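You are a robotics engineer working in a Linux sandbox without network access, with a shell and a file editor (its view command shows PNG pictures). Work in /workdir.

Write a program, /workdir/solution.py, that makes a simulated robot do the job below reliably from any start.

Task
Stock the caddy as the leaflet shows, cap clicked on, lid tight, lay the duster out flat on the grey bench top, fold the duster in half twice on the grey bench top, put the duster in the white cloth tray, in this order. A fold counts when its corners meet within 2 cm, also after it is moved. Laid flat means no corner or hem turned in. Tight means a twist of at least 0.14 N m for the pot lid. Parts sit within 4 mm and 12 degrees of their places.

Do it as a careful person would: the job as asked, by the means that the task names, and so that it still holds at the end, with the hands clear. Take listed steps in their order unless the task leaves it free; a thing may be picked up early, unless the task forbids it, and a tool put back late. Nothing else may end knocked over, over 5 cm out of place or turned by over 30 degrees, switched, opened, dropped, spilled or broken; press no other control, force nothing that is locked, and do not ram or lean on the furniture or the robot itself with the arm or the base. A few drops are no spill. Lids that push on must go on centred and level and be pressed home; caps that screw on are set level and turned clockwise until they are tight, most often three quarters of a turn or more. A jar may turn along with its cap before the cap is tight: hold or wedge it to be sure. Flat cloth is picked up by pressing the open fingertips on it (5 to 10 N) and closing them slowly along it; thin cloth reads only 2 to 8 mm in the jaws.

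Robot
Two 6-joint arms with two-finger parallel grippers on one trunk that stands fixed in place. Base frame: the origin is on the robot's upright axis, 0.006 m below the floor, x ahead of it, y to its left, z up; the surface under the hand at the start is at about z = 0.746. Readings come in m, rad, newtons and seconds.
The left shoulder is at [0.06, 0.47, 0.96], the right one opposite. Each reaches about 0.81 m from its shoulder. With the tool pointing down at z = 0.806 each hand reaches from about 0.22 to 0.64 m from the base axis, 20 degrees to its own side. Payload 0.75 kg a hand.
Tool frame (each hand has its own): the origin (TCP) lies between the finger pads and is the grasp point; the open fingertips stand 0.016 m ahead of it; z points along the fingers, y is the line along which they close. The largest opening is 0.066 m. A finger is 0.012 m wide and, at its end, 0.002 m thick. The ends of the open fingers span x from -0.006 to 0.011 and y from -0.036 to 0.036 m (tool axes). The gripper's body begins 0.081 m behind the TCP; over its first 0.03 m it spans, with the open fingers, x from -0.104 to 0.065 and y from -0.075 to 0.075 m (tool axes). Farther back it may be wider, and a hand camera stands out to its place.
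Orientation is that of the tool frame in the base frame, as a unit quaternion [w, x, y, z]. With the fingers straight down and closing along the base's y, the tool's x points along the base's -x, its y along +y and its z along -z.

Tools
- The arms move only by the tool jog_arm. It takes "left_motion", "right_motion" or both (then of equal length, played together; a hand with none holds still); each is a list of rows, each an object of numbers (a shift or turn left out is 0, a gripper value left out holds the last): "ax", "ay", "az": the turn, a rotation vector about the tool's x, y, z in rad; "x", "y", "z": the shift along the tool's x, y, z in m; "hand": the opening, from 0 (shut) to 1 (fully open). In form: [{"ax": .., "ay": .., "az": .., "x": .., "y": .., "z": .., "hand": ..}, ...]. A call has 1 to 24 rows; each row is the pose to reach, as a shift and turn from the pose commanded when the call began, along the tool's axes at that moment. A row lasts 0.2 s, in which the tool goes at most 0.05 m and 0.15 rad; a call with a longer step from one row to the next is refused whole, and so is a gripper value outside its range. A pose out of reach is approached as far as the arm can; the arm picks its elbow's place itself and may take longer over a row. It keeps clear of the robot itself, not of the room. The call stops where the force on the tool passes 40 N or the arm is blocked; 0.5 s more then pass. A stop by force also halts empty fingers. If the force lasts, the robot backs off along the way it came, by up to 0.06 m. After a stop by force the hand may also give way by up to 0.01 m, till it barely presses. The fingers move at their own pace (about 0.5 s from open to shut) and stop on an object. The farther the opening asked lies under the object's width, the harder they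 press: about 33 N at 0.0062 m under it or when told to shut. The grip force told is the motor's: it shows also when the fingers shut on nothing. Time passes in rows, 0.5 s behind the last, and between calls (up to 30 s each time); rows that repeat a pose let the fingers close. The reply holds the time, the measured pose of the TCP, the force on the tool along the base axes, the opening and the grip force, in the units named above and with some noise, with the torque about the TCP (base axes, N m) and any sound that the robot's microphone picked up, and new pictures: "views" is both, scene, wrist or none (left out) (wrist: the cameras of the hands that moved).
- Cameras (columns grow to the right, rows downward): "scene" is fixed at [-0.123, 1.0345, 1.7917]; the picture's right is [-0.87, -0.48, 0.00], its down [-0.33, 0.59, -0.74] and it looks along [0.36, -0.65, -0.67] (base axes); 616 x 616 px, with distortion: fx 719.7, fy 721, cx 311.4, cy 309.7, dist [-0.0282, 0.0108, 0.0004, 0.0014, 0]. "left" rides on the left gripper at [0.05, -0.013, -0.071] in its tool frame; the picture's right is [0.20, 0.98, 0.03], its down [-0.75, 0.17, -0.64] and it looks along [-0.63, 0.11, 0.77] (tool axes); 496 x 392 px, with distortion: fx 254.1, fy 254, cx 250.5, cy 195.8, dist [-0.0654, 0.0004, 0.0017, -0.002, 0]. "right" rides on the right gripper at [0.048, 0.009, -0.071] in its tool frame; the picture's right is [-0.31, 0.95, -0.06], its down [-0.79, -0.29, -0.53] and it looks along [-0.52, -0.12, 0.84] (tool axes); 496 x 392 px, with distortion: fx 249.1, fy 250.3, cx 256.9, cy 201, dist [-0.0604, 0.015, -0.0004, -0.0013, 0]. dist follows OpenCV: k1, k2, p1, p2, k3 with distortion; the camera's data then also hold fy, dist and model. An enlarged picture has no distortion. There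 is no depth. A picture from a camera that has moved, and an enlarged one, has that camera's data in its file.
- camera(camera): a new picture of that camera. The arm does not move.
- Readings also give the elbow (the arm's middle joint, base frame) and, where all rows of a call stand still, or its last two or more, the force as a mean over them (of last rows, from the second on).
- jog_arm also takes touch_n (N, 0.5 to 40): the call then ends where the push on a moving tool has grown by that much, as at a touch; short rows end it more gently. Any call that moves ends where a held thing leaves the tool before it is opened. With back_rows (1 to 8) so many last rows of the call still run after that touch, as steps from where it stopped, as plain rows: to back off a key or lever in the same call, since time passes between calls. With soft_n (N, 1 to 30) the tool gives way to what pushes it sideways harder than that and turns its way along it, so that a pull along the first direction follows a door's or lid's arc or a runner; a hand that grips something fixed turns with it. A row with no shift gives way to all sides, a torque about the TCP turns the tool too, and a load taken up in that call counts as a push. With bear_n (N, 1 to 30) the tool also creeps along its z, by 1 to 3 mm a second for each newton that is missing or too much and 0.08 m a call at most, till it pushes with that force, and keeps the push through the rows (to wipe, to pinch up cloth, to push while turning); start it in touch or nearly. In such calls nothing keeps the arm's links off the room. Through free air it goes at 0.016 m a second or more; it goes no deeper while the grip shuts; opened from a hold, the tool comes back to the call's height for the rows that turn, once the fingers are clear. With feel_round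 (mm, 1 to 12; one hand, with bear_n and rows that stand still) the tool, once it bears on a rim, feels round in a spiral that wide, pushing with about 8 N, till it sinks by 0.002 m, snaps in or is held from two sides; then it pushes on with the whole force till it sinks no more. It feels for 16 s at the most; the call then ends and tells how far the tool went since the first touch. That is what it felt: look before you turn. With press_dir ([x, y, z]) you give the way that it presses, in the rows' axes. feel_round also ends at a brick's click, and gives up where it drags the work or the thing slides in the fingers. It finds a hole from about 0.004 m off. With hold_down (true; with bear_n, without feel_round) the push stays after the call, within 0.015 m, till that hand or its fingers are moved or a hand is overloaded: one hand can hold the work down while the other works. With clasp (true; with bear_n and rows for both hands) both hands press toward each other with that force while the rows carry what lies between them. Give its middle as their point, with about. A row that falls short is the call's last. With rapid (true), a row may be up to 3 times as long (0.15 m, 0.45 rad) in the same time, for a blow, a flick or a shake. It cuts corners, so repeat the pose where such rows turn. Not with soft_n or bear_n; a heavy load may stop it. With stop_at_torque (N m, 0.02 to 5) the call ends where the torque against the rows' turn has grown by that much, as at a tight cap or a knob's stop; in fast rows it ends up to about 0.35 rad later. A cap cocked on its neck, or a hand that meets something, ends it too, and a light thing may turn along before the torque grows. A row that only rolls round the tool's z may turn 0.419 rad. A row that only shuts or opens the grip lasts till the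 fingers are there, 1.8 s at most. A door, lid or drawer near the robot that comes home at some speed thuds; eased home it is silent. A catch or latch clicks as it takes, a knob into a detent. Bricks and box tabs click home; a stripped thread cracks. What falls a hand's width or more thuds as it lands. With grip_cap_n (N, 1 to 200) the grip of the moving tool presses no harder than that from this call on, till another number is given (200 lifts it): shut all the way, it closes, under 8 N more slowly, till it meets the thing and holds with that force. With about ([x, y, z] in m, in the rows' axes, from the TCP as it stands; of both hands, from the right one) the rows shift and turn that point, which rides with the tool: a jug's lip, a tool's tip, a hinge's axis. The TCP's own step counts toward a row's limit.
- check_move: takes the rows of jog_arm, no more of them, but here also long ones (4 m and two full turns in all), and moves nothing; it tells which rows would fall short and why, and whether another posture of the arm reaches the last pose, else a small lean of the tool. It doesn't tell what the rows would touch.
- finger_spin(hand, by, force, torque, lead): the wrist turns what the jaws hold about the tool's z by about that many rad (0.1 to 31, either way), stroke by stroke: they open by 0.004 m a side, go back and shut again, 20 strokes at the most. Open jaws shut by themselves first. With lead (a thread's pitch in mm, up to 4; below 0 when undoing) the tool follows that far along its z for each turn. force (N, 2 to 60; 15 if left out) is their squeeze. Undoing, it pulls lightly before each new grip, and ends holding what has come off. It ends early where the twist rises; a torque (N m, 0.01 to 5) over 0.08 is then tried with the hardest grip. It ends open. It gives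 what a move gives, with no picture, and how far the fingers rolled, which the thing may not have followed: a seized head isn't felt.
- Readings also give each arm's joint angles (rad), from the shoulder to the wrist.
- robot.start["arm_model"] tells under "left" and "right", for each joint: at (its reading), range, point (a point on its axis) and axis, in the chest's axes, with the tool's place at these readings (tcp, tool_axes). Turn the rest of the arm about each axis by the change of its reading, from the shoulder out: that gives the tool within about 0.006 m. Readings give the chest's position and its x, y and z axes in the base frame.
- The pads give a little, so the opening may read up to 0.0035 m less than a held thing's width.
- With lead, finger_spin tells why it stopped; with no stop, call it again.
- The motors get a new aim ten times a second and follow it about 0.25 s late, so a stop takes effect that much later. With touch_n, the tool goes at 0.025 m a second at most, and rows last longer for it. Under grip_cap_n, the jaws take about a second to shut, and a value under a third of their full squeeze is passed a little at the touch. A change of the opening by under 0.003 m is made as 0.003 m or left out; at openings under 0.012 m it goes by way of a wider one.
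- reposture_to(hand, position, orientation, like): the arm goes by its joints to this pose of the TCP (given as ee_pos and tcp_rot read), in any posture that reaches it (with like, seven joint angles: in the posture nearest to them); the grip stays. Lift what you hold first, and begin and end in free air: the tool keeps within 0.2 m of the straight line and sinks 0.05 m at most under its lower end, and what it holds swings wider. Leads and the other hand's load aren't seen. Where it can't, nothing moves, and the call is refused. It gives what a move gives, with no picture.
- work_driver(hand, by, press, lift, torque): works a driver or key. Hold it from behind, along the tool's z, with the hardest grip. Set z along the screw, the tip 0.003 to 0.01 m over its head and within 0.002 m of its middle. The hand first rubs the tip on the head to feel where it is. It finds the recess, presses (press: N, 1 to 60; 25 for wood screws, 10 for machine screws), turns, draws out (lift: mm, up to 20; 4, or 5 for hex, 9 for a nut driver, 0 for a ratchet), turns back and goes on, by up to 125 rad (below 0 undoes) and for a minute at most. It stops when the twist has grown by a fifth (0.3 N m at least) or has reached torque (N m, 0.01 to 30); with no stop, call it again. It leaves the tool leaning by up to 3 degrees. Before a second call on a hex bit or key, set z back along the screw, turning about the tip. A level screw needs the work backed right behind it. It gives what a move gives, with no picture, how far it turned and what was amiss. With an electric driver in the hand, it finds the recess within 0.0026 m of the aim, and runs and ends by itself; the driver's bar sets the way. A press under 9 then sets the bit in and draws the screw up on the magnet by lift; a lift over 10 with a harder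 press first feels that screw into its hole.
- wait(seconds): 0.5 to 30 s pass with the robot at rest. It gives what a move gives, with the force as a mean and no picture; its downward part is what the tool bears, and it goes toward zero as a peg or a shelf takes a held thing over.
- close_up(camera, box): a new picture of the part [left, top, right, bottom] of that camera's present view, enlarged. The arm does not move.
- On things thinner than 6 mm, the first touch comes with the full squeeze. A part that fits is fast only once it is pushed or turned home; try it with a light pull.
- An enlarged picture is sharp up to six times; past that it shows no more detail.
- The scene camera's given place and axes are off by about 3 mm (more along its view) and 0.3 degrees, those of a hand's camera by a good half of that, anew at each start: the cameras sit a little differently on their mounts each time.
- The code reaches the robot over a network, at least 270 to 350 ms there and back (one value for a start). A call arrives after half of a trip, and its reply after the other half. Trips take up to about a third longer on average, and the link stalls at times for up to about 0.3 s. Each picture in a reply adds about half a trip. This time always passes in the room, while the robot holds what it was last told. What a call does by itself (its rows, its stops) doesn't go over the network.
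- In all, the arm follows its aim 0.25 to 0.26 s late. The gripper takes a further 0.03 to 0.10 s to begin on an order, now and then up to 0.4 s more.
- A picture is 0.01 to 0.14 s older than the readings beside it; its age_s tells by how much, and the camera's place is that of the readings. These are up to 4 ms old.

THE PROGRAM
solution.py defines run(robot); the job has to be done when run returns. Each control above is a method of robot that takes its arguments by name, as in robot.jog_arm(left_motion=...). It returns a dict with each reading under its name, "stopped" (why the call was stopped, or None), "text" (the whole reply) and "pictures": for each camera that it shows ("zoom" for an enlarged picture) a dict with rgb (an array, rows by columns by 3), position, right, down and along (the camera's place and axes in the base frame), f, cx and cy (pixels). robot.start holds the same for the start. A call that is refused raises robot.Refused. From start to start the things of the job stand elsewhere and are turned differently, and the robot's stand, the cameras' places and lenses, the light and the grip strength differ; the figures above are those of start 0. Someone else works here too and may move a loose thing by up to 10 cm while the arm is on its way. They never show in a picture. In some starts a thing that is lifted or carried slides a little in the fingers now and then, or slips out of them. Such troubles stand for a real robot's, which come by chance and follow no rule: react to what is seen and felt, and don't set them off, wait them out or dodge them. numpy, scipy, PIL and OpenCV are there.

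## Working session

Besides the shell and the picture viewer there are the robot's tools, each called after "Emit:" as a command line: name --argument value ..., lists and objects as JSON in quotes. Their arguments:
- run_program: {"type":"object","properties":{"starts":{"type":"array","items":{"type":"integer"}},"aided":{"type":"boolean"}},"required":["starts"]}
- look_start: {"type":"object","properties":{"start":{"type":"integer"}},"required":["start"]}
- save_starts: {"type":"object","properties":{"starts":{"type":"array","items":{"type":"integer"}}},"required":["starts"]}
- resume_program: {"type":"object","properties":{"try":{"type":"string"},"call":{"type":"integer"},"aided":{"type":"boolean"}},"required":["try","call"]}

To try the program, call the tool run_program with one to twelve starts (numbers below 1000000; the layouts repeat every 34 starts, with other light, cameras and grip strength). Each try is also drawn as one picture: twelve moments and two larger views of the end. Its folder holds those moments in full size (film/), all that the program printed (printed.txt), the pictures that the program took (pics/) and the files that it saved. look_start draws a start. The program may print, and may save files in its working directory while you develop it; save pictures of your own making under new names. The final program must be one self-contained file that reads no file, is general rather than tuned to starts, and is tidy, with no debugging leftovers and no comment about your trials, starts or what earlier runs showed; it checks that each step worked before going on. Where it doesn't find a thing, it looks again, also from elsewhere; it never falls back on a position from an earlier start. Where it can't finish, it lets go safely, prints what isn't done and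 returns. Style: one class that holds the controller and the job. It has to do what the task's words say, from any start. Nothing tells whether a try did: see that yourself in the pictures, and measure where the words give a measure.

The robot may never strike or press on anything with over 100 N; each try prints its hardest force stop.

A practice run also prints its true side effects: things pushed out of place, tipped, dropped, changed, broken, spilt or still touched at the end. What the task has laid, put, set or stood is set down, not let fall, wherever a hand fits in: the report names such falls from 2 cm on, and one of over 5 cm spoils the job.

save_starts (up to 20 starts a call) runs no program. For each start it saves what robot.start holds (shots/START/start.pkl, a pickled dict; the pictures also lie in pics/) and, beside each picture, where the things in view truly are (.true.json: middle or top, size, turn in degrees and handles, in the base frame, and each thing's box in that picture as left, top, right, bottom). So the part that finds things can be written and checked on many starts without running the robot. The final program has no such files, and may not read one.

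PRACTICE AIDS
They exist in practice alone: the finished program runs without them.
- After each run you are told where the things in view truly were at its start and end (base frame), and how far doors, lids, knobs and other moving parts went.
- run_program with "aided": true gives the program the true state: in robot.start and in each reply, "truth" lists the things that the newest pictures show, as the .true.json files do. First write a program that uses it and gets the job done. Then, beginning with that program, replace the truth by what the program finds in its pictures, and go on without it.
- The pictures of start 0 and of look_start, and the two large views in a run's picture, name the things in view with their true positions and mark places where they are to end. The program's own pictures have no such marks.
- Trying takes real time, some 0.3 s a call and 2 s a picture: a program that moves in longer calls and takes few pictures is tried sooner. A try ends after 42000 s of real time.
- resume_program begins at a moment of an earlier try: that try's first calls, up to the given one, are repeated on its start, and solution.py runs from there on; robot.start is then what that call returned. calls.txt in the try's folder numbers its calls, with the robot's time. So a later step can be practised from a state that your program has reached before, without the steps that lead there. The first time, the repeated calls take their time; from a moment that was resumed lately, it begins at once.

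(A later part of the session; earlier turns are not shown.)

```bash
                doubt = np.linalg.inv(information) + np.diag([5e-4] * 3 + [2e-4] * 3) ** 2
                sightings.append((self.q[hand], inverse(view["frame"]) @ frame,
                                  np.linalg.cholesky(np.linalg.inv(doubt)).T, self.place["caddy"]))
                x = least_squares(misfit, x, max_nfev=5).x
                adopt(x)
        self.note('calibrated', hand, len(sightings), np.degrees(self.zero[hand]), x, np.abs(misfit(x)[:-17]).max(initial=0))  #D
        return len(sightings) >= 4

E
cat > src/35_plan.py <<'E'
    def clearance(self, tool):
        return tool[2, 3] - self.level - 0.12 - 1.8 * max(0, tool[0, 3] - 0.55)

    def travel(self, hand, q):
        self.swing_to({hand: q})

E
cat > build.py <<'E'
"""Join the source parts into solution.py; with an experiment file, add the development harness."""
import sys,glob,re
parts=''.join(open(f).read() for f in sorted(glob.glob('/workdir/src/[0-9]*.py')))
if len(sys.argv)>1:
    text=parts+'\n'+open('/workdir/dev/harness.py').read()
    open('/workdir/dev/lib.py','w').write(text)
    if sys.argv[1]!='-': open('/workdir/solution.py','w').write(text+'\n'+open(sys.argv[1]).read())
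else:
    open('/workdir/solution.py','w').write(''.join(l for l in parts.splitlines(True) if not l.rstrip().endswith('#D')))
E
cat > dev/harness.py <<'E'
import pickle, time, os, traceback
np.set_printoptions(suppress=True, linewidth=220, precision=2)
TRUE = dict(caddy='care caddy', can='spray can', pot='grease pot', oil='oil bottle', brush='wire brush', rod='brass rod', stone='polishing stone', cap='can cap', lid='pot lid', duster='duster', tray='white cloth tray', rest='tool rest', bench='grey bench top', leaflet='leaflet')
class Dev(Job):
    def __init__(self, robot, state=None):
        self.log = []; self.n = 0; self.truth = {t['name']: t for t in robot.start.get('truth', [])}; self.t0 = time.time()
        if state is None: Job.__init__(self, robot)
        else:
            self.__dict__.update(pickle.load(open(state, 'rb'))); self.robot = robot; self.now.update(robot.start)
    def call(self, control, **k):
        t = time.time(); aim = {h: self.aim[h].copy() for h in HANDS}
        r = Job.call(self, control, **k); self.n += 1
        self.truth.update({t['name']: t for t in r.get('truth', [])})
        e = dict(n=self.n, control=control, args=k, reply={a: b for a, b in r.items() if a != 'pictures'}, real=time.time() - t, aim=aim, tool={h: self.tool(h) for h in HANDS}, q=dict(self.q))
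        if 'camera' in k: e['frame'] = self.camera_frame(k['camera']); e['grey'] = self.grey[k['camera']]
        self.log.append(e)
        extra = [l for l in r['text'].split('\n') if not l.startswith(('time', 'left_', 'right_', 'chest', 'left joints', 'right joints')) and 'of its own' not in l and l.strip()]
        if extra or r['stopped']: self.note('   >>', control, r['stopped'], '|', ' / '.join(extra))
        return r
    def note(self, *a):
        with open('notes.txt', 'a') as f: print(f"[{self.n} {self.now.get('time')}]", *[round(float(x), 4) if isinstance(x, (float, np.floating)) else x for x in a], file=f)
    def mark(self, name):
        d = {k: v for k, v in self.__dict__.items() if k not in ('robot', 'log', 't0')}; d['now'] = {k: v for k, v in self.now.items() if k != 'pictures'}
        pickle.dump(d, open(f'state_{self.n}_{name}.pkl', 'wb')); self.note('MARK', name, 'real', round(time.time() - self.t0), 'cpu', round(time.process_time()))
    def done(self): pickle.dump(self.log, open('log.pkl', 'wb'))
def run(robot):
    job = Dev(robot, globals().get('STATE'))
    try: experiment(job)
    except Exception: job.note(traceback.format_exc()); print(traceback.format_exc()[-600:])
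    finally: job.done()
E
cat > tmp/x1.py <<'E'
def experiment(j):
    c=(j.tool('left')[:3,3]+j.tool('right')[:3,3])/2; c=np.array([c[0]+.15,c[1],j.level])
    for cam in j.wide: j.balance(cam,c)
    j.find_caddy(); print('caddy',j.place['caddy'][:3,3]*1000,np.degrees(bearing(j.place['caddy'][:,0])),j.truth['care caddy'])
    for h in ('right','left'):
        j.calibrate(h)
        if h=='right': j.swing_to({h:j.resting_posture(h,away_from=j.caddy_corners())})
    j.mark('cal')
    h='left';rng=np.random.default_rng(1)
    for i in range(8):
        T=pose(pointing_down(rng.uniform(-1,.3),rng.uniform(0,.5)),[rng.uniform(.3,.55),rng.uniform(.15,.4),j.level+.14])
        j.travel(h,j.posture(h,shifted(T,.06*UP)));j.slide(h,T);e=[(j.tool(h)-T)[:3,3]*1000];n=j.n
        j.settle(h,T,within=.0004)
        j.note(*e,*[(l['tool'][h]-T)[:3,3]*1000 for l in j.log[n:]],np.degrees(six_of(inverse(T)@j.tool(h))[:3]))
        T=shifted(T,-.015*UP);j.slide(h,T,.004);j.note('   down',(j.tool(h)-T)[:3,3]*1000,j.lag[h][1]*1000,j.lag[h][-1]*1000)
    # shape of the hand
    eye=j.scene_frame[:3,3];P=np.array([.42,.3,1.0]);v=unit(P-eye);z=unit(np.cross(v,UP));z*=np.sign(z[0])
    for y in (v,np.cross(z,v)):
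        best=max([pose(np.array([np.cross(s*y,z),s*y,z]).T,P+.1*z) for s in (1,-1)],key=lambda T:joint_room(j.posture(h,T)*[1,1,1,0,1,1]))
        j.note(j.posture(h,best));j.travel(h,j.posture(h,best));j.settle(h,best,tries=2)
        for w in (.066,.014):
            j.play({h:[j.aim[h]]},{h:w});j.look('scene',carry(best,box_corners((.22,.22,-.2))+[0,0,.02]));j.look('scene',carry(best,box_corners((.07,.07,-.06))+[0,0,.02]));j.look(h);j.note(j.width(h))
E
python3 build.py tmp/x1.py
```

```text
(no output)
```

Emit:
run_program --starts '[3]' --aided true

```text
start 3: the program ran to its end; ended at 183 s after 117 calls; force stops 0; side effects: none; picture: runs/006_start3/film.png
truly, at the start (base frame, m): care caddy middle [0.56, 0.248, 0.753], turned -86.0 degrees; spray can middle [0.459, 0.28, 0.789], turned -164.0 degrees; grease pot middle [0.317, 0.144, 0.764], turned 140.0 degrees; oil bottle middle [0.421, 0.415, 0.788], turned -47.0 degrees; wire brush middle [0.373, -0.386, 0.757], turned 16.0 degrees; brass rod middle [0.33, -0.399, 0.756], turned 158.0 degrees; polishing stone middle [0.287, -0.408, 0.751], turned -22.0 degrees; can cap middle [0.299, 0.298, 0.752], turned -24.0 degrees; pot lid middle [0.598, 0.078, 0.745], turned -112.0 degrees; duster middle [0.517, -0.079, 0.757], its own corners [[0.454, -0.006, 0.739], [0.416, -0.115, 0.739], [0.597, -0.098, 0.739], [0.584, 0.037, 0.739]], 30% lying open; white cloth tray top [0.659, -0.365, 0.742], turned -108.0 degrees; tool rest middle [0.355, -0.406, 0.744], turned -22.0 degrees; cloth tray middle [0.659, -0.365, 0.751], turned -108.0 degrees
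truly, at the end (base frame, m): care caddy middle [0.56, 0.248, 0.753], turned -86.0 degrees; spray can middle [0.459, 0.28, 0.789], turned -164.0 degrees; grease pot middle [0.317, 0.144, 0.764], turned 140.0 degrees; oil bottle middle [0.421, 0.415, 0.788], turned -47.0 degrees; wire brush middle [0.373, -0.386, 0.757], turned 16.0 degrees; brass rod middle [0.33, -0.399, 0.756], turned 158.0 degrees; polishing stone middle [0.287, -0.408, 0.751], turned -22.0 degrees; can cap middle [0.299, 0.298, 0.752], turned -24.0 degrees; pot lid middle [0.598, 0.078, 0.745], turned -112.0 degrees; duster middle [0.517, -0.079, 0.757], its own corners [[0.454, -0.006, 0.739], [0.416, -0.115, 0.739], [0.597, -0.098, 0.739], [0.584, 0.037, 0.739]], 30% lying open; grey bench top top [0.573, -0.073, 0.738], turned -91.0 degrees; white cloth tray top [0.659, -0.365, 0.742], turned -108.0 degrees; leaflet middle [0.781, 0.25, 0.871], turned -99.0 degrees; tool rest middle [0.355, -0.406, 0.744], turned -22.0 degrees; cloth tray middle [0.659, -0.365, 0.751], turned -108.0 degrees
caddy [564.78 245.46 737.34] -85.9510452387317 {'name': 'care caddy', 'centre': [0.56, 0.248, 0.753], 'size': [0.19, 0.096, 0.03], 'yaw': -86.0, 'tilt': 0, 'foot_top_z': [0.738, 0.768]}
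```

```bash
cd /workdir; cat $(ls -d runs/* | tail -1)/notes.txt; ls $(ls -d runs/* | tail -1)/pics | grep png | tail -13
```

```text
[3 7.0]    >> camera None | taken
[6 11.1] calib right [1.] [-5.16 18.37 15.89]
[8 14.4] calib right [0.99] [1.53 0.3  2.56]
[10 19.6] calib right [0.99] [-2.91  3.17  2.63]
[12 23.6] calib right [0.91] [ 1.18 -0.11  0.92]
[14 28.3] calib right [0.93] [-0.22  2.64  1.59]
[16 31.9] calib right [0.9] [ 0.34 -0.87 -1.31]
[18 35.1] calib right [0.96] [0.88 1.35 1.19]
[18 35.1] calibrated right 7 [ 0.    0.25  0.   -1.32  0.88  2.15] [-0.56 -1.15  0.57  1.27 -0.56 -0.21  0.54  0.   -0.46  0.38  0.75 -0.57 -0.5  -0.5   1.64 -1.41 -2.07] 4.3807
[21 43.3] calib left [0.99] [28.84  7.81 33.68]
[23 46.9] calib left [0.97] [-1.04  0.22  5.  ]
[25 49.7] calib left [1.] [ 0.82 -1.5   0.5 ]
[27 54.7] calib left [0.81] [-0.06 -0.49 -0.46]
[29 58.7] calib left [0.97] [ 0.5  -0.12  0.3 ]
[31 61.6] calib left [1.] [0.54 0.34 0.57]
[33 66.3] calib left [0.93] [-0.48  0.32  0.42]
[33 66.3] calibrated left 7 [ 0.   -0.13 -0.2  -4.54  0.11 -1.55] [ 1.13  0.82 -1.09  0.38 -0.97 -0.16 -0.29 -0.43 -1.58  0.05 -0.54  0.38  0.51  0.49 -0.38 -1.17  1.23] 2.5455
[33 66.3] MARK cal real 45 cpu 3
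[41 78.0] [-2.37 -1.59 -1.88] [ 3.39 -0.41  6.98] [-3.61  0.46 -1.72] [1.08 0.64 0.79] [-0.87  0.12 -1.83] [ 1.2  -1.37  3.28] [-0.61 -0.8  -1.64] [0.33 0.84 0.68]
[42 80.1]    down [ 0.46  0.66 -0.63] [-5.   -4.48  1.75 -6.   -1.   -6.45] [ 2.76 12.   11.79  8.34  4.    7.  ]
[50 90.9] [-0.87  0.16 -2.29] [ 0.46  0.03 -1.5 ] [ 1.07  0.41 -1.46] [ 0.16 -0.58 -1.84] [-0.76  0.95 -2.7 ] [-0.12  1.16 -0.67] [-0.32  0.95 -0.24] [-0.17  0.19  1.01]
[51 92.9]    down [-3.6  -3.02 -3.4 ] [-7.22 -4.48 -1.99 -6.   -1.   -4.03] [ 1.79 27.58 13.71  4.79  4.    3.82]
[59 102.9] [-2.47 -1.64 -2.91] [-0.88 -0.37 -0.8 ] [0.17 0.7  0.55] [ 0.15 -1.52 -1.16] [-1.81  0.55 -1.08] [ 0.08  2.2  -1.15] [1.44 1.04 0.44] [ 0.39 -0.22  0.04]
[60 105.0]    down [-1.4  -1.68  0.24] [-8.98  0.1   2.9  -6.   -1.   -4.03] [ 1.28 27.46 12.92  4.79  4.    3.82]
[64 111.2] [ 0.68 -1.23  2.35] [-0.23 -0.57  1.45] [-0.11 -0.35  0.14] [ 0.07  0.12 -0.03]
[65 113.2]    down [1.16 2.1  1.22] [-8.98 -1.9  -0.57 -7.44 -1.   -4.03] [ 3.73 27.46 12.92  4.79 11.13  3.82]
[71 121.1] [-0.01 -0.52  0.13] [-2.13  0.23 -0.22] [1.51 0.32 0.31] [-0.86 -0.99  2.43] [ 0.26  0.03 -0.58] [-0.26 -0.34  0.03]
[72 123.2]    down [-1.24 -0.75 -1.23] [-3.49 -3.79  0.69 -7.44  1.85 -5.48] [ 2.27 21.46 17.66  4.43  5.13  3.82]
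[80 134.3] [ 0.34 -1.95 -0.28] [ 0.4  -1.32  1.04] [ 0.35  0.94 -0.82] [-0.2  -0.54 -0.02] [0.06 0.98 0.42] [ 2.59 -0.12  2.5 ] [ 1.19 -0.16  0.55] [-0.   -0.15  0.34]
[81 136.4]    down [-1.23  0.4  -0.56] [-2.82 -1.44 -2.14 -7.44  1.85 -5.48] [ 0.4  18.73 11.69  4.43  5.13  3.82]
[89 146.9] [-1.44  1.05 -0.99] [-0.86  1.45 -2.2 ] [ 1.03 -0.79 -0.33] [-1.25  0.52 -2.12] [-0.19 -1.75  0.52] [-0.71 -0.02 -0.3 ] [-0.59  0.45 -0.22] [ 0.75 -0.32 -0.19]
[90 148.9]    down [ 1.5  -3.07  3.33] [-3.73  0.08  3.99 -7.44  1.85 -5.48] [ 4.06 21.46 17.15  4.43  5.13  3.82]
[93 154.7] [ 0.52 -0.58  1.26] [ 0.17  0.24 -0.22] [-0.02  0.15  0.  ]
[94 156.7]    down [-1.17 -2.93  0.79] [-3.9   0.74  3.32 -7.44  1.85 -4.  ] [ 4.06 21.46 17.15  2.51  5.13  3.82]
[94 156.7] [ 0.62  0.27  2.18 -1.94  1.23 -1.27]
[102 166.8]    >> camera None | taken
[102 166.8] 0.066
[106 169.8]    >> camera None | taken
[106 169.8] 0.0139
[106 169.8] [ 0.62  0.27  2.18 -1.94  1.23  0.3 ]
[113 178.4]    >> camera None | taken
[113 178.4] 0.0656
[117 181.3]    >> camera None | taken
[117 181.3] 0.0139
042_zoom.png
124_zoom.png
125_zoom.png
126_left.png
128_zoom.png
129_zoom.png
130_left.png
136_zoom.png
137_zoom.png
138_left.png
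140_zoom.png
141_zoom.png
142_left.png
```

```bash
cd /workdir; R=runs/006_start3; head -12 $R/calls.txt; ls $R/pics | grep png | head -12 | tr '\n' ' '; python3 tmp/mont.py tmp/a.png 4 450 $R/pics/{124,125,128,129,136,137,140,141}_zoom.png; cat > tmp/t.py <<'E'
import sys; sys.path[:0]=['/workdir/dev','/workdir/tmp']
from lib import *
L=pickle.load(open('runs/006_start3/log.pkl','rb'))
h='left'
for a,b,c in list(zip(L,L[1:],L[2:]))[33:60]:
    print(b['n'],len(b['args']['left_motion']),'daim',np.round((c['aim'][h]-b['aim'][h])*1e3,1),'dq',np.round((b['q'][h]-a['q'][h])*1e3,1),'lag',np.round((b['q'][h]-c['aim'][h])*1e3,1))
E
python3 tmp/t.py
```

```text
1 3.6 s jog_arm
2 7.0 s jog_arm
3 7.3 s camera
4 8.3 s close_up
5 11.1 s jog_arm
6 11.4 s close_up
7 14.4 s jog_arm
8 14.9 s close_up
9 19.6 s jog_arm
10 20.0 s close_up
11 23.6 s jog_arm
12 24.0 s close_up
000_left.png 000_right.png 000_scene.png 004_scene.png 005_zoom.png 007_zoom.png 010_zoom.png 013_zoom.png 015_zoom.png 018_zoom.png 020_zoom.png 023_zoom.png 35 5 daim [   1.4  196.6  116.6   78.5 -279.5  -86.8] dq [   7.3  179.4  117.4   75.1 -273.9  -84. ] lag [ 1.1 -5.3 -1.2  2.9 10.4 -4.3]
36 1 daim [ -7.8 -31.9 -24.1 -12.    0.   14. ] dq [ -6.8 -22.8  -5.8  -5.9  -7.2  12. ] lag [ 2.1  3.8 17.2  8.9  3.3 -6.3]
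37 1 daim [ 6.8 30.9 24.8  0.6 14.   0. ] dq [ 0.4 17.3  8.3  4.1 14.1 -7. ] lag [ -4.3  -9.8   0.7  12.4   3.4 -13.3]
38 1 daim [ -7.8   4.8 -27.5   4.1   0.   -6.9] dq [ -4.8   5.4 -14.2   0.    3.3  -7. ] lag [ -1.2  -9.1  14.    8.3   6.7 -13.5]
39 1 daim [ 5.9  0.3 16.5  0.   2.7 -7. ] dq [  2.    5.4   4.2   6.8  -1.4 -10. ] lag [ -5.2  -4.1   1.7  15.1   2.6 -16.5]
40 1 daim [ -0.4 -27.3 -14.2   6.8   0.  -10. ] dq [  4.2 -13.9  -4.8  -5.    3.1   5. ] lag [-0.6  9.3 11.1  3.4  5.7 -1.5]
41 1 daim [-3.9 27.7 11.9  0.   1.7  0. ] dq [ 0.3 15.1  2.7 -1.9 -2.1  0. ] lag [ 3.6 -3.3  1.9  1.4  1.9 -1.5]
42 6 daim [  0.9  46.3  29.   45.  -90.6 -36.2] dq [ -5.6  49.3  26.9  53.9 -86.8 -44. ] lag [-2.9 -0.3 -0.3 10.3  5.7 -9.2]
43 8 daim [  199.    578.3 -1147.4  -169.7   823.4   108.1] dq [  198.6   574.5 -1119.5  -176.2   804.9   112. ] lag [ -3.3  -4.2  27.7   3.8 -12.7  -5.4]
44 5 daim [  -7.3   73.8  106.1   19.5 -174.7  -22.4] dq [  -1.6   77.7   80.7   12.2 -156.1  -18. ] lag [ 2.4 -0.2  2.2 -3.5  5.8 -1. ]
45 1 daim [ -0.4 -15.8 -11.3   0.    1.8  13.5] dq [-1.8  0.7 -3.4  3.  -0.8 11. ] lag [ 1.  16.2 10.1 -0.4  3.2 -3.4]
46 1 daim [  8.1  -3.7  10.6 -14.3   0.  -13.5] dq [  2.    0.1  -0.1 -10.   -2.1  -7. ] lag [-5.2 20.  -0.6  3.9  1.1  3. ]
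47 1 daim [ 1.6 -4.5  3.3  0.   0.   0. ] dq [ 3.2 -0.1  1.4 -1.9 -0.3  0. ] lag [-3.6 24.3 -2.5  2.   0.7  3. ]
48 1 daim [-7.3 -4.3  2.   0.   0.   0. ] dq [-2.2 -0.1  2.5  0.2  3.4 -5. ] lag [ 1.6 28.4 -2.   2.2  4.1 -2. ]
49 1 daim [  6.6  -3.  -14.7   0.    0.1   0. ] dq [-0.9 -3.8 -0.5 -0.2 -0.1 -2. ] lag [-5.9 27.6 12.3  2.   3.9 -4. ]
50 1 daim [ 1.7 -0.2 -1.3  0.   0.   0. ] dq [-0.1 -1.2  0.6  2.   0.1 -4. ] lag [-7.7 26.6 14.2  3.9  4.  -8. ]
51 6 daim [ -0.2  54.4  32.7  16.  -42.4   8.5] dq [  7.6  27.6  20.8  10.2 -42.    9. ] lag [ 0.2 -0.2  2.3 -1.8  4.5 -7.5]
52 5 daim [ -40.8 -104.5 -182.8  -59.3  439.1  305.4] dq [ -43.6  -74.7 -178.   -53.8  438.9  302. ] lag [ -2.6  29.6   7.1   3.6   4.3 -10.9]
53 5 daim [   9.5  101.2  116.    10.9 -174.4    0.1] dq [  10.2   70.   112.7    1.7 -177.2    9. ] lag [-2.  -1.6  3.8 -5.6  1.6 -2. ]
54 1 daim [ -9.1 -33.  -14.1   0.    0.    0. ] dq [-5.4 -3.7 -1.5  3.8 -0.8  0. ] lag [ 1.7 27.7 16.4 -1.8  0.7 -2. ]
55 1 daim [-1.5 -0.5 -1.4  0.   0.   0. ] dq [-3.1 -2.2 -1.1  0.3  0.   0. ] lag [-0.  26.  16.7 -1.5  0.8 -2. ]
56 1 daim [ 8.8 32.1 -0.5  0.   0.   0. ] dq [ 3.4  6.1 -4.1  2.8 -0.1 -5. ] lag [-5.4  0.  13.1  1.3  0.6 -7. ]
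57 1 daim [ -8.7 -32.1  18.4   0.    0.   -2.9] dq [-1.8 -5.8  9.4 -1.9  0.2  1. ] lag [ 1.5 26.4  4.1 -0.6  0.8 -3. ]
58 1 daim [ -0.1  28.6 -15.8   0.    0.    0. ] dq [-4.9  2.5 -3.9  0.  -0.2 -5. ] lag [-3.3  0.3 16.  -0.6  0.6 -8. ]
59 1 daim [  7.  -27.7  -1.4   0.    0.   -4. ] dq [ 0.5 -0.4 -5.1  1.8  0.  -3. ] lag [-9.8 27.7 12.3  1.2  0.7 -7. ]
60 6 daim [  5.4  49.9  28.5 -10.7 -40.3   6.9] dq [  9.8  18.7  24.6  -4.7 -41.2   7. ] lag [-5.4 -3.6  8.4  7.3 -0.2 -7. ]
61 6 daim [ 168.  -605.   598.9   16.9 -402.3 -129.6] dq [ 172.4 -587.8  589.4    9.8 -391.8 -117. ] lag [-1.  13.6 -1.2  0.1 10.4  5.7]
```

View /workdir/tmp/a.png

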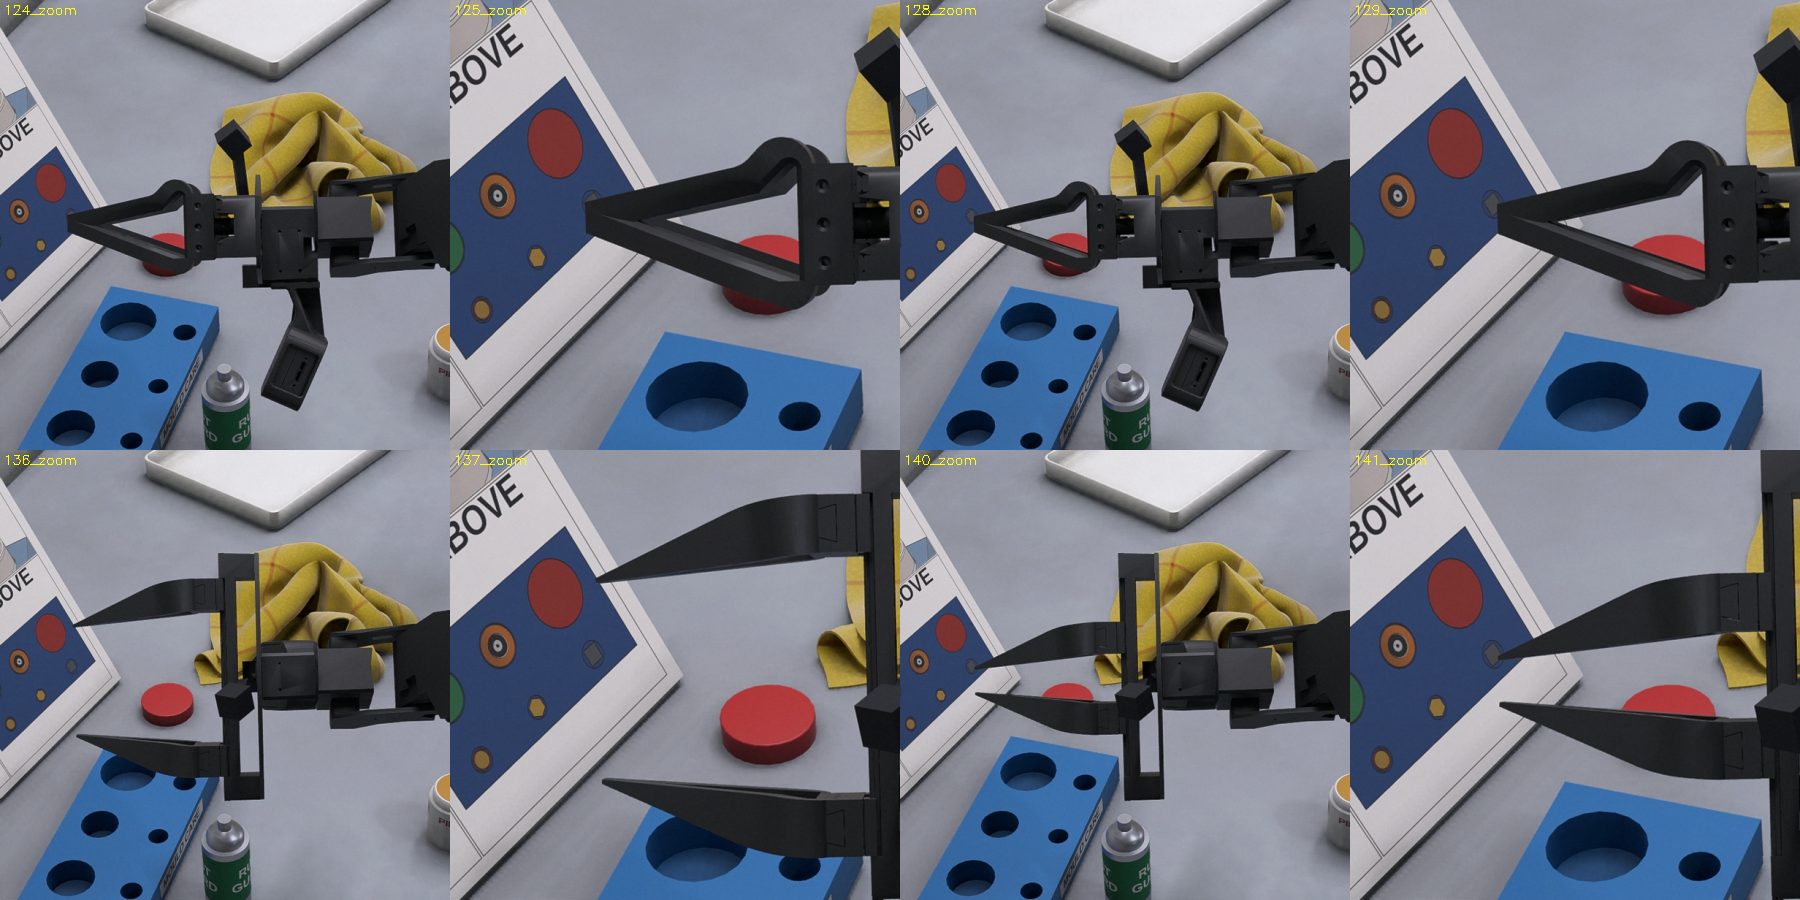

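```bash
cd /workdir; cat > tmp/x2.py <<'E'
STATE='/workdir/runs/006_start3/state_33_cal.pkl'
def experiment(j):
    h='left'
    T=pose(pointing_down(-.3,.1),[.42,.12,j.level+.15]);j.travel(h,j.posture(h,T))
    def show(tag,q0): j.note(tag,np.round((j.q[h]-q0)*1e3,1),'lag',np.round((j.q[h]-j.aim[h])*1e3,1),j.force(h))
    for i in range(3): q0=j.q[h];j.call('wait',seconds=.5);show('wait',q0)
    for i in range(4): q0=j.q[h];j.play({h:[j.aim[h]]});show('zero',q0)
    for jt,st,n in ((0,.0015,7),(0,-.0015,8),(2,.004,7),(2,-.004,8)):
        for i in range(n): q0=j.q[h];j.play({h:[j.aim[h]+st*np.eye(6)[jt]]});show(f'j{jt} {st}',q0)
    for i in range(2): q0=j.q[h];j.call('wait',seconds=.5);show('wait',q0)
    for i in range(2): q0=j.q[h];j.play({h:[j.aim[h]]*8});show('zero8',q0)
    r=j.call('check_move',left_motion=[dict(z=.0)]);r=j.call('check_move',left_motion=[dict(x=-.5)])
    F=forward(h,j.aim[h]);v=turn_vector(F[:3,:3]);qq=[np.cos(length(v)/2),*(unit(v)*np.sin(length(v)/2))]
    q0=j.q[h];j.call('reposture_to',hand=h,position=list(map(float,F[:3,3])),orientation=list(map(float,qq)));show('repost',q0)
    T=pose(pointing_down(-.6,0),[.43,.13,j.level+.03]);j.slide(h,T,width=0.0);j.settle(h,T,tries=2)
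    for sg in (1,-1):
      for i in range(11):
        j.play({h:[backward(h,shifted(forward(h,j.aim[h]),-.003*UP*sg))]});j.note('push',(j.tool(h)[:3,3]-[.43,.13,j.level])*1e3,np.round((j.q[h]-j.aim[h])*1e3,1),j.force(h))
    j.slide(h,shifted(T,.02*UP));j.slide(h,T,.005)
    def st(tag): j.note(tag,(j.tool(h)[:3,3]-[.43,.13,j.level])*1e3,j.force(h))
    st('pre');j.call('jog_arm',left_motion=[dict(z=.004*i) for i in range(1,10)],touch_n=5);st('touch')
    j.call('wait',seconds=1);st('wait')
    for i in range(8): j.call('jog_arm',left_motion=[dict(z=-.003)]);st('up')
    j.call('jog_arm',left_motion=[dict(z=0)]*12,bear_n=15);st('bear')
    j.call('wait',seconds=1);st('wait')
    for i in range(8): j.call('jog_arm',left_motion=[dict(z=-.003)]);st('up')
E
python3 build.py tmp/x2.py
```

```text
(no output)
```

Emit:
resume_program --try "006_start3" --call 33

```text
start 3: the program ran to its end; ended at 177 s after 92 calls; force stops 0; side effects: none; picture: runs/007_start3/film.png
truly, at the start (base frame, m): care caddy middle [0.56, 0.248, 0.753], turned -86.0 degrees; spray can middle [0.459, 0.28, 0.789], turned -164.0 degrees; grease pot middle [0.317, 0.144, 0.764], turned 140.0 degrees; oil bottle middle [0.421, 0.415, 0.788], turned -47.0 degrees; wire brush middle [0.373, -0.386, 0.757], turned 16.0 degrees; brass rod middle [0.33, -0.399, 0.756], turned 158.0 degrees; polishing stone middle [0.287, -0.408, 0.751], turned -22.0 degrees; can cap middle [0.299, 0.298, 0.752], turned -24.0 degrees; pot lid middle [0.598, 0.078, 0.745], turned -112.0 degrees; duster middle [0.517, -0.079, 0.757], its own corners [[0.454, -0.006, 0.739], [0.416, -0.115, 0.739], [0.597, -0.098, 0.739], [0.584, 0.037, 0.739]], 30% lying open; white cloth tray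 top [0.659, -0.365, 0.742], turned -108.0 degrees; tool rest middle [0.355, -0.406, 0.744], turned -22.0 degrees; cloth tray middle [0.659, -0.365, 0.751], turned -108.0 degrees
truly, at the end (base frame, m): care caddy middle [0.56, 0.248, 0.753], turned -86.0 degrees; spray can middle [0.459, 0.28, 0.789], turned -164.0 degrees; grease pot middle [0.317, 0.144, 0.764], turned 140.0 degrees; oil bottle middle [0.421, 0.415, 0.788], turned -47.0 degrees; wire brush middle [0.373, -0.386, 0.757], turned 16.0 degrees; brass rod middle [0.33, -0.399, 0.756], turned 158.0 degrees; polishing stone middle [0.287, -0.408, 0.751], turned -22.0 degrees; can cap middle [0.299, 0.298, 0.752], turned -24.0 degrees; pot lid middle [0.598, 0.078, 0.745], turned -112.0 degrees; duster middle [0.517, -0.079, 0.757], its own corners [[0.454, -0.006, 0.739], [0.416, -0.115, 0.739], [0.597, -0.098, 0.739], [0.584, 0.037, 0.739]], 30% lying open; grey bench top top [0.573, -0.073, 0.738], turned -91.0 degrees; white cloth tray top [0.659, -0.365, 0.742], turned -108.0 degrees; tool rest middle [0.355, -0.406, 0.744], turned -22.0 degrees; leaflet middle [0.781, 0.25, 0.871], turned -99.0 degrees; cloth tray middle [0.659, -0.365, 0.751], turned -108.0 degrees
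```

```bash
cd /workdir; cat $(ls -d runs/* | tail -1)/notes.txt
```

```text
[35 71.8] wait [ 0.6  1.9 -2.9 -1.8  0.1  0. ] lag [-3.3 -7.  22.6  1.3 -2.  -7.9] [-3.   3.5  0. ]
[36 73.1] wait [0. 0. 0. 0. 0. 0.] lag [-3.3 -7.  22.6  1.3 -2.  -7.9] [-2.8  4.  -0.2]
[37 74.5] wait [0. 0. 0. 0. 0. 0.] lag [-3.3 -7.  22.6  1.3 -2.  -7.9] [-3.9  3.9 -0.1]
[38 75.5] zero [0. 0. 0. 0. 0. 0.] lag [-3.3 -7.  22.6  1.3 -2.  -7.9] [-3.   3.8  0.4]
[39 76.6] zero [0. 0. 0. 0. 0. 0.] lag [-3.3 -7.  22.6  1.3 -2.  -7.9] [-3.2  3.3  0.2]
[40 77.6] zero [-0.1  0.  -0.1 -0.  -0.1  0. ] lag [-3.4 -7.  22.5  1.3 -2.  -7.9] [-2.8  3.6 -0.1]
[41 78.7] zero [0. 0. 0. 0. 0. 0.] lag [-3.4 -7.  22.5  1.3 -2.  -7.9] [-2.7  3.5  0.2]
[42 79.8] j0 0.0015 [ 0.2  4.8 -4.2  0.1 -0.1  2. ] lag [-4.7 -2.2 18.3  1.4 -2.1 -5.9] [-2.8  3.6 -0.1]
[43 80.9] j0 0.0015 [ 2.5  0.1 -0.4 -0.2 -0.3  1. ] lag [-3.8 -2.1 17.9  1.2 -2.4 -4.9] [-2.5  2.5 -0.1]
[44 81.9] j0 0.0015 [ 1.4 -0.   0.  -0.2  0.   2. ] lag [-3.8 -2.1 17.9  1.  -2.4 -2.9] [-3.6  2.7  0.4]
[45 83.0] j0 0.0015 [ 0.7  0.4 -0.   0.3 -0.2  2. ] lag [-4.6 -1.6 17.9  1.2 -2.6 -0.9] [-2.1  2.8  1.3]
[46 84.0] j0 0.0015 [ 2.   0.2  0.2 -0.   0.1 -2. ] lag [-4.1 -1.4 18.1  1.2 -2.5 -2.9] [-1.9  2.   1.3]
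[47 85.1] j0 0.0015 [0. 0. 0. 0. 0. 0.] lag [-5.6 -1.4 18.1  1.2 -2.5 -2.9] [-3.   3.5 -0.2]
[48 86.2] j0 0.0015 [ 1.6 -0.3  0.1 -0.1  0.2  0. ] lag [-5.4 -1.8 18.2  1.1 -2.3 -2.9] [-2.4  2.6  0.4]
[49 87.2] j0 -0.0015 [ 0.   1.4 -1.7  0.  -0.2  0. ] lag [-3.9 -0.3 16.5  1.1 -2.6 -2.9] [-4.   3.4  0.3]
[50 88.2] j0 -0.0015 [0. 0. 0. 0. 0. 0.] lag [-2.4 -0.3 16.5  1.1 -2.6 -2.9] [-3.1  2.   0.1]
[51 89.3] j0 -0.0015 [0. 0. 0. 0. 0. 0.] lag [-0.9 -0.3 16.5  1.1 -2.6 -2.9] [-3.   3.4  0. ]
[52 90.3] j0 -0.0015 [0. 0. 0. 0. 0. 0.] lag [ 0.6 -0.3 16.5  1.1 -2.6 -2.9] [-1.6  1.2  0.5]
[53 91.4] j0 -0.0015 [-1.6  0.3 -0.1  0.1 -0.2 -2. ] lag [ 0.4 -0.  16.5  1.3 -2.8 -4.9] [-3.6  2.2 -0.2]
[54 92.5] j0 -0.0015 [0. 0. 0. 0. 0. 4.] lag [ 1.9 -0.  16.5  1.3 -2.8 -0.9] [-2.   0.7  1.5]
[55 93.5] j0 -0.0015 [-1.6  0.  -0.   0.1 -0.   0. ] lag [ 1.8 -0.  16.5  1.4 -2.8 -0.9] [-2.3  3.1 -0.1]
[56 94.6] j0 -0.0015 [-1.3 -0.1  0.1 -0.5  0.1  0. ] lag [ 2.  -0.1 16.6  0.9 -2.7 -0.9] [-3.1  2.6 -0.5]
[57 95.6] j2 0.004 [-0.1  0.1  0.2 -1.1  0.1  0. ] lag [ 1.9 -0.  12.8 -0.1 -2.6 -0.9] [-2.6  3.5 -0.6]
[58 96.7] j2 0.004 [-0.1  0.3  0.3 -0.   0.1  0. ] lag [ 1.8  0.3  9.1 -0.2 -2.4 -0.9] [ 1.2 -1.9  0.5]
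[59 97.8] j2 0.004 [-2.3 -0.   2.9  1.2 -2.  -4. ] lag [-0.6  0.2  8.1  1.1 -4.4 -4.9] [-0.5  1.2 -0.1]
[60 98.8] j2 0.004 [0.1 0.1 4.2 0.  0.1 0. ] lag [-0.5  0.3  8.2  1.1 -4.4 -4.9] [ 1.4 -1.7  1.4]
[61 99.9] j2 0.004 [-0.4  4.7  1.  -0.1  7.2 -1. ] lag [-0.9  5.   5.2  1.   2.8 -5.9] [-2.8  2.1  0.2]
[62 100.9] j2 0.004 [-0.9  0.   0.   0.4  0.   0. ] lag [-1.8  5.   1.2  1.4  2.8 -5.9] [ 0.2 -0.8  0.4]
[63 102.0] j2 0.004 [-0.1 -0.1 10.5 -0.  -5.3  0. ] lag [-1.9  4.9  7.7  1.3 -2.5 -5.9] [ 0.8 -1.3  0.9]
[64 103.0] j2 -0.004 [ 0.  -0.1  0.3  0.  -1.8  0. ] lag [-1.9  4.8 12.   1.3 -4.3 -5.9] [-0.4  2.  -0.6]
[65 104.1] j2 -0.004 [ 0.2  0.1 -5.1  0.1  6.9  0. ] lag [-1.7  4.9 10.9  1.4  2.6 -5.9] [-3.8  3.4  0.6]
[66 105.2] j2 -0.004 [-0.6 -0.3 -0.9 -0.2 -5.5  0. ] lag [-2.3  4.6 14.1  1.2 -2.9 -5.9] [0.2 0.2 0.3]
[67 106.2] j2 -0.004 [ 0.1  0.  -0.1 -0.9 -0.1  1. ] lag [-2.2  4.6 18.   0.2 -3.  -4.9] [-2.9  2.8 -0.4]
[68 107.3] j2 -0.004 [ 0.1  0.4 -9.5  0.   4.   0. ] lag [-2.   5.  12.5  0.3  1.  -4.9] [-3.5  3.   0.1]
[69 108.3] j2 -0.004 [-0.2 -0.  -0.2  2.9 -1.1 -1. ] lag [-2.3  5.  16.4  3.2 -0.1 -5.9] [-4.2  1.4 -1. ]
[70 109.4] j2 -0.004 [ 0.1 -0.  -5.2 -2.   0.9  0. ] lag [-2.2  5.  15.2  1.2  0.8 -5.9] [-1.1  0.7 -0.1]
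[71 110.4] j2 -0.004 [ 0.  -0.4  0.3 -0.  -0.1  1. ] lag [-2.2  4.6 19.4  1.2  0.7 -4.9] [-2.5  2.4 -0.3]
[72 111.7] wait [0. 0. 0. 0. 0. 0.] lag [-2.2  4.6 19.4  1.2  0.7 -4.9] [-1.7  2.5  0.3]
[73 113.1] wait [0. 0. 0. 0. 0. 0.] lag [-2.2  4.6 19.4  1.2  0.7 -4.9] [-1.5  1.7 -0.6]
[74 115.5] zero8 [0. 0. 0. 0. 0. 0.] lag [-2.2  4.6 19.4  1.2  0.7 -4.9] [-1.7  3.1 -0.6]
[75 118.0] zero8 [0. 0. 0. 0. 0. 0.] lag [-2.2  4.6 19.4  1.2  0.7 -4.9] [-2.4  2.  -0.6]
[76 118.0]    >> check_move None | every row is in reach
[77 118.0]    >> check_move None | left hand would fall short: row 1 (row 1: the arm is stretched; short by 0.376 m and 0.0 rad; no clear posture reaches the last pose from here)
[78 119.7] repost [ 1.   0.7 -4.1 -0.4 -0.9  0. ] lag [-1.2  5.3 15.4  0.8 -0.2 -4.9] [-3.3  3.5 -0.9]
[82 125.4] push [-2.18  1.   23.67] [-0.6 36.3 -9.1 -0.2 10.3  4.6] [ 3.2 -4.  -2.3]
[83 126.5] push [-1.93  0.77 23.39] [-0.6 30.3 -8.2 -0.6 12.3  5.2] [ 2.  -1.4 -0.7]
[84 127.5] push [-1.88  0.93 21.94] [-0.9 24.7 -3.4 -1.   8.7  5.8] [ 2.6 -2.5 -1.5]
[85 128.6] push [-1.5   0.51 21.79] [-0.8 18.9 -3.4 -1.4 11.3  6.4] [ 0.8 -0.3  0.6]
[86 129.6] push [-0.23 -0.63 21.83] [-0.8 13.  -3.8 -1.7  9.3  7. ] [ 1.3 -0.2  0.6]
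[87 130.7] push [ 0.27 -1.1  21.74] [-0.8  7.1 -3.8 -2.1 11.6  5.6] [-0.2 -1.1  1.7]
[88 131.7] push [ 0.19 -1.01 17.72] [-0.8  9.4 -4.3 -2.4 10.6  6.2] [-0.6 -0.3  1.1]
[89 132.8] push [ 0.37 -1.09 15.98] [-0.9  6.7 -4.  -2.9 11.8  6.8] [1.  0.  2.2]
[90 133.8] push [ 0.37 -1.04 15.84] [-1.   0.1 -2.3 -3.2 15.6  5.4] [-1.   1.2 12.9]
[91 134.8] push [ 0.44 -0.99 15.84] [-1.2 -7.1 -0.1 -3.7 18.5  6. ] [-1.3  2.4 15.5]
[92 135.9] push [ 0.41 -1.05 15.78] [ -1.1 -13.3   0.2  -4.   24.3   6.6] [-5.2  6.4 19.2]
[93 137.1] push [ 0.43 -1.06 15.85] [-1.1 -7.1 -0.1 -3.6 18.5  6. ] [-5.8  6.1 17.5]
[94 138.1] push [ 0.44 -0.99 15.84] [-1.2 -0.9 -0.3 -3.3 12.6  5.4] [-4.8  4.3 15.7]
[95 139.2] push [ 0.39 -1.01 15.89] [-1.1  5.1 -0.4 -2.9  6.7  4.8] [-2.6  2.  11.1]
[96 140.2] push [ 0.39 -1.01 15.89] [-1.1 11.2 -0.4 -2.5  0.6  4.2] [ 1.6 -1.5  8.7]
[97 141.3] push [ 0.21 -0.9  15.95] [-1.  17.3 -0.7 -2.1 -3.8  3.6] [ 2.8 -2.6  3.7]
[98 142.3] push [-1.08  0.24 16.02] [-1.  22.5  0.8 -1.7 -3.1  3. ] [ 3.9 -2.3 -0.2]
[99 143.4] push [-2.37  1.33 16.25] [-0.8 27.6  1.8 -1.4 -1.2  2.4] [ 2.  -2.1 -2.3]
[100 144.4] push [-3.19  2.06 16.16] [-0.8 33.7  2.3 -1.  -2.4  1.8] [ 3.7 -4.5 -3.1]
[101 145.5] push [-3.69  2.47 17.22] [-0.7 36.9  3.7 -0.6 -4.6  1.2] [ 3.4 -3.8 -3.3]
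[102 146.5] push [-4.67  3.34 19.85] [-0.7 37.4  4.2 -0.3  1.1  0.6] [ 2.7 -2.3 -2.9]
[103 147.6] push [-4.22  2.92 23.15] [-0.7 36.5  4.8  0.1 -1.5  0. ] [ 3.5 -2.5 -4.3]
[105 151.4] pre [-5.18  6.27 20.31] [-1.4  0.5  1.8]
[106 152.9]    >> jog_arm stopped in row 3 (left hand): the force on the tool changed by as much as was asked; the commanded pose now lies on the row's line, as far along as the tool got | stopped in row 3 (left hand): the force on the tool changed by as much as was asked; the commanded pose now lies on the row's line, as far along as the tool got
[106 152.9] touch [-6.48  7.29 16.1 ] [-1.9  2.4  2.1]
[107 154.7] wait [-6.4   7.21 16.1 ] [-3.1  1.8  0.8]
[108 155.8] up [-7.26  7.84 16.29] [-0.4  1.  -1. ]
[109 156.9] up [-8.    8.49 16.37] [ 1.  -1.4 -1.9]
[110 157.9] up [-9.01  9.55 16.26] [ 2.4 -2.  -3.5]
[111 159.0] up [-9.15  9.68 18.48] [ 2.7 -2.  -3.5]
[112 160.1] up [-9.29  9.79 21.1 ] [ 0.9 -1.8 -3.4]
[113 161.1] up [-9.38  9.77 23.32] [ 1.7 -1.9 -2.3]
[114 162.1] up [-9.99 10.31 25.96] [ 0.3 -0.7 -3.2]
[115 163.2] up [-8.89  9.46 29.4 ] [ 0.   0.2 -2.2]
[116 166.4] bear [-4.22  5.45 16.04] [-5.4  4.6 14.9]
[117 168.2] wait [-4.22  5.45 16.04] [-5.   4.4 15.9]
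[118 169.3] up [-4.27  5.43 16.09] [-3.7  3.7 12.8]
[119 170.3] up [-4.39  5.49 16.11] [-1.8  2.4  8.2]
[120 171.4] up [-4.44  5.47 16.16] [ 1.9 -1.8  3.6]
[121 172.4] up [-6.28  7.21 16.29] [-0.3  1.2 -0.2]
[122 173.5] up [-7.32  8.09 16.15] [-0.2 -0.4 -1.7]
[123 174.6] up [-7.37  8.16 16.98] [ 2.7 -2.4 -3. ]
[124 175.6] up [-8.34  8.93 18.22] [ 1.6 -0.6 -3.8]
[125 176.6] up [-7.92  8.75 22.29] [ 2.1 -2.  -3.7]
```

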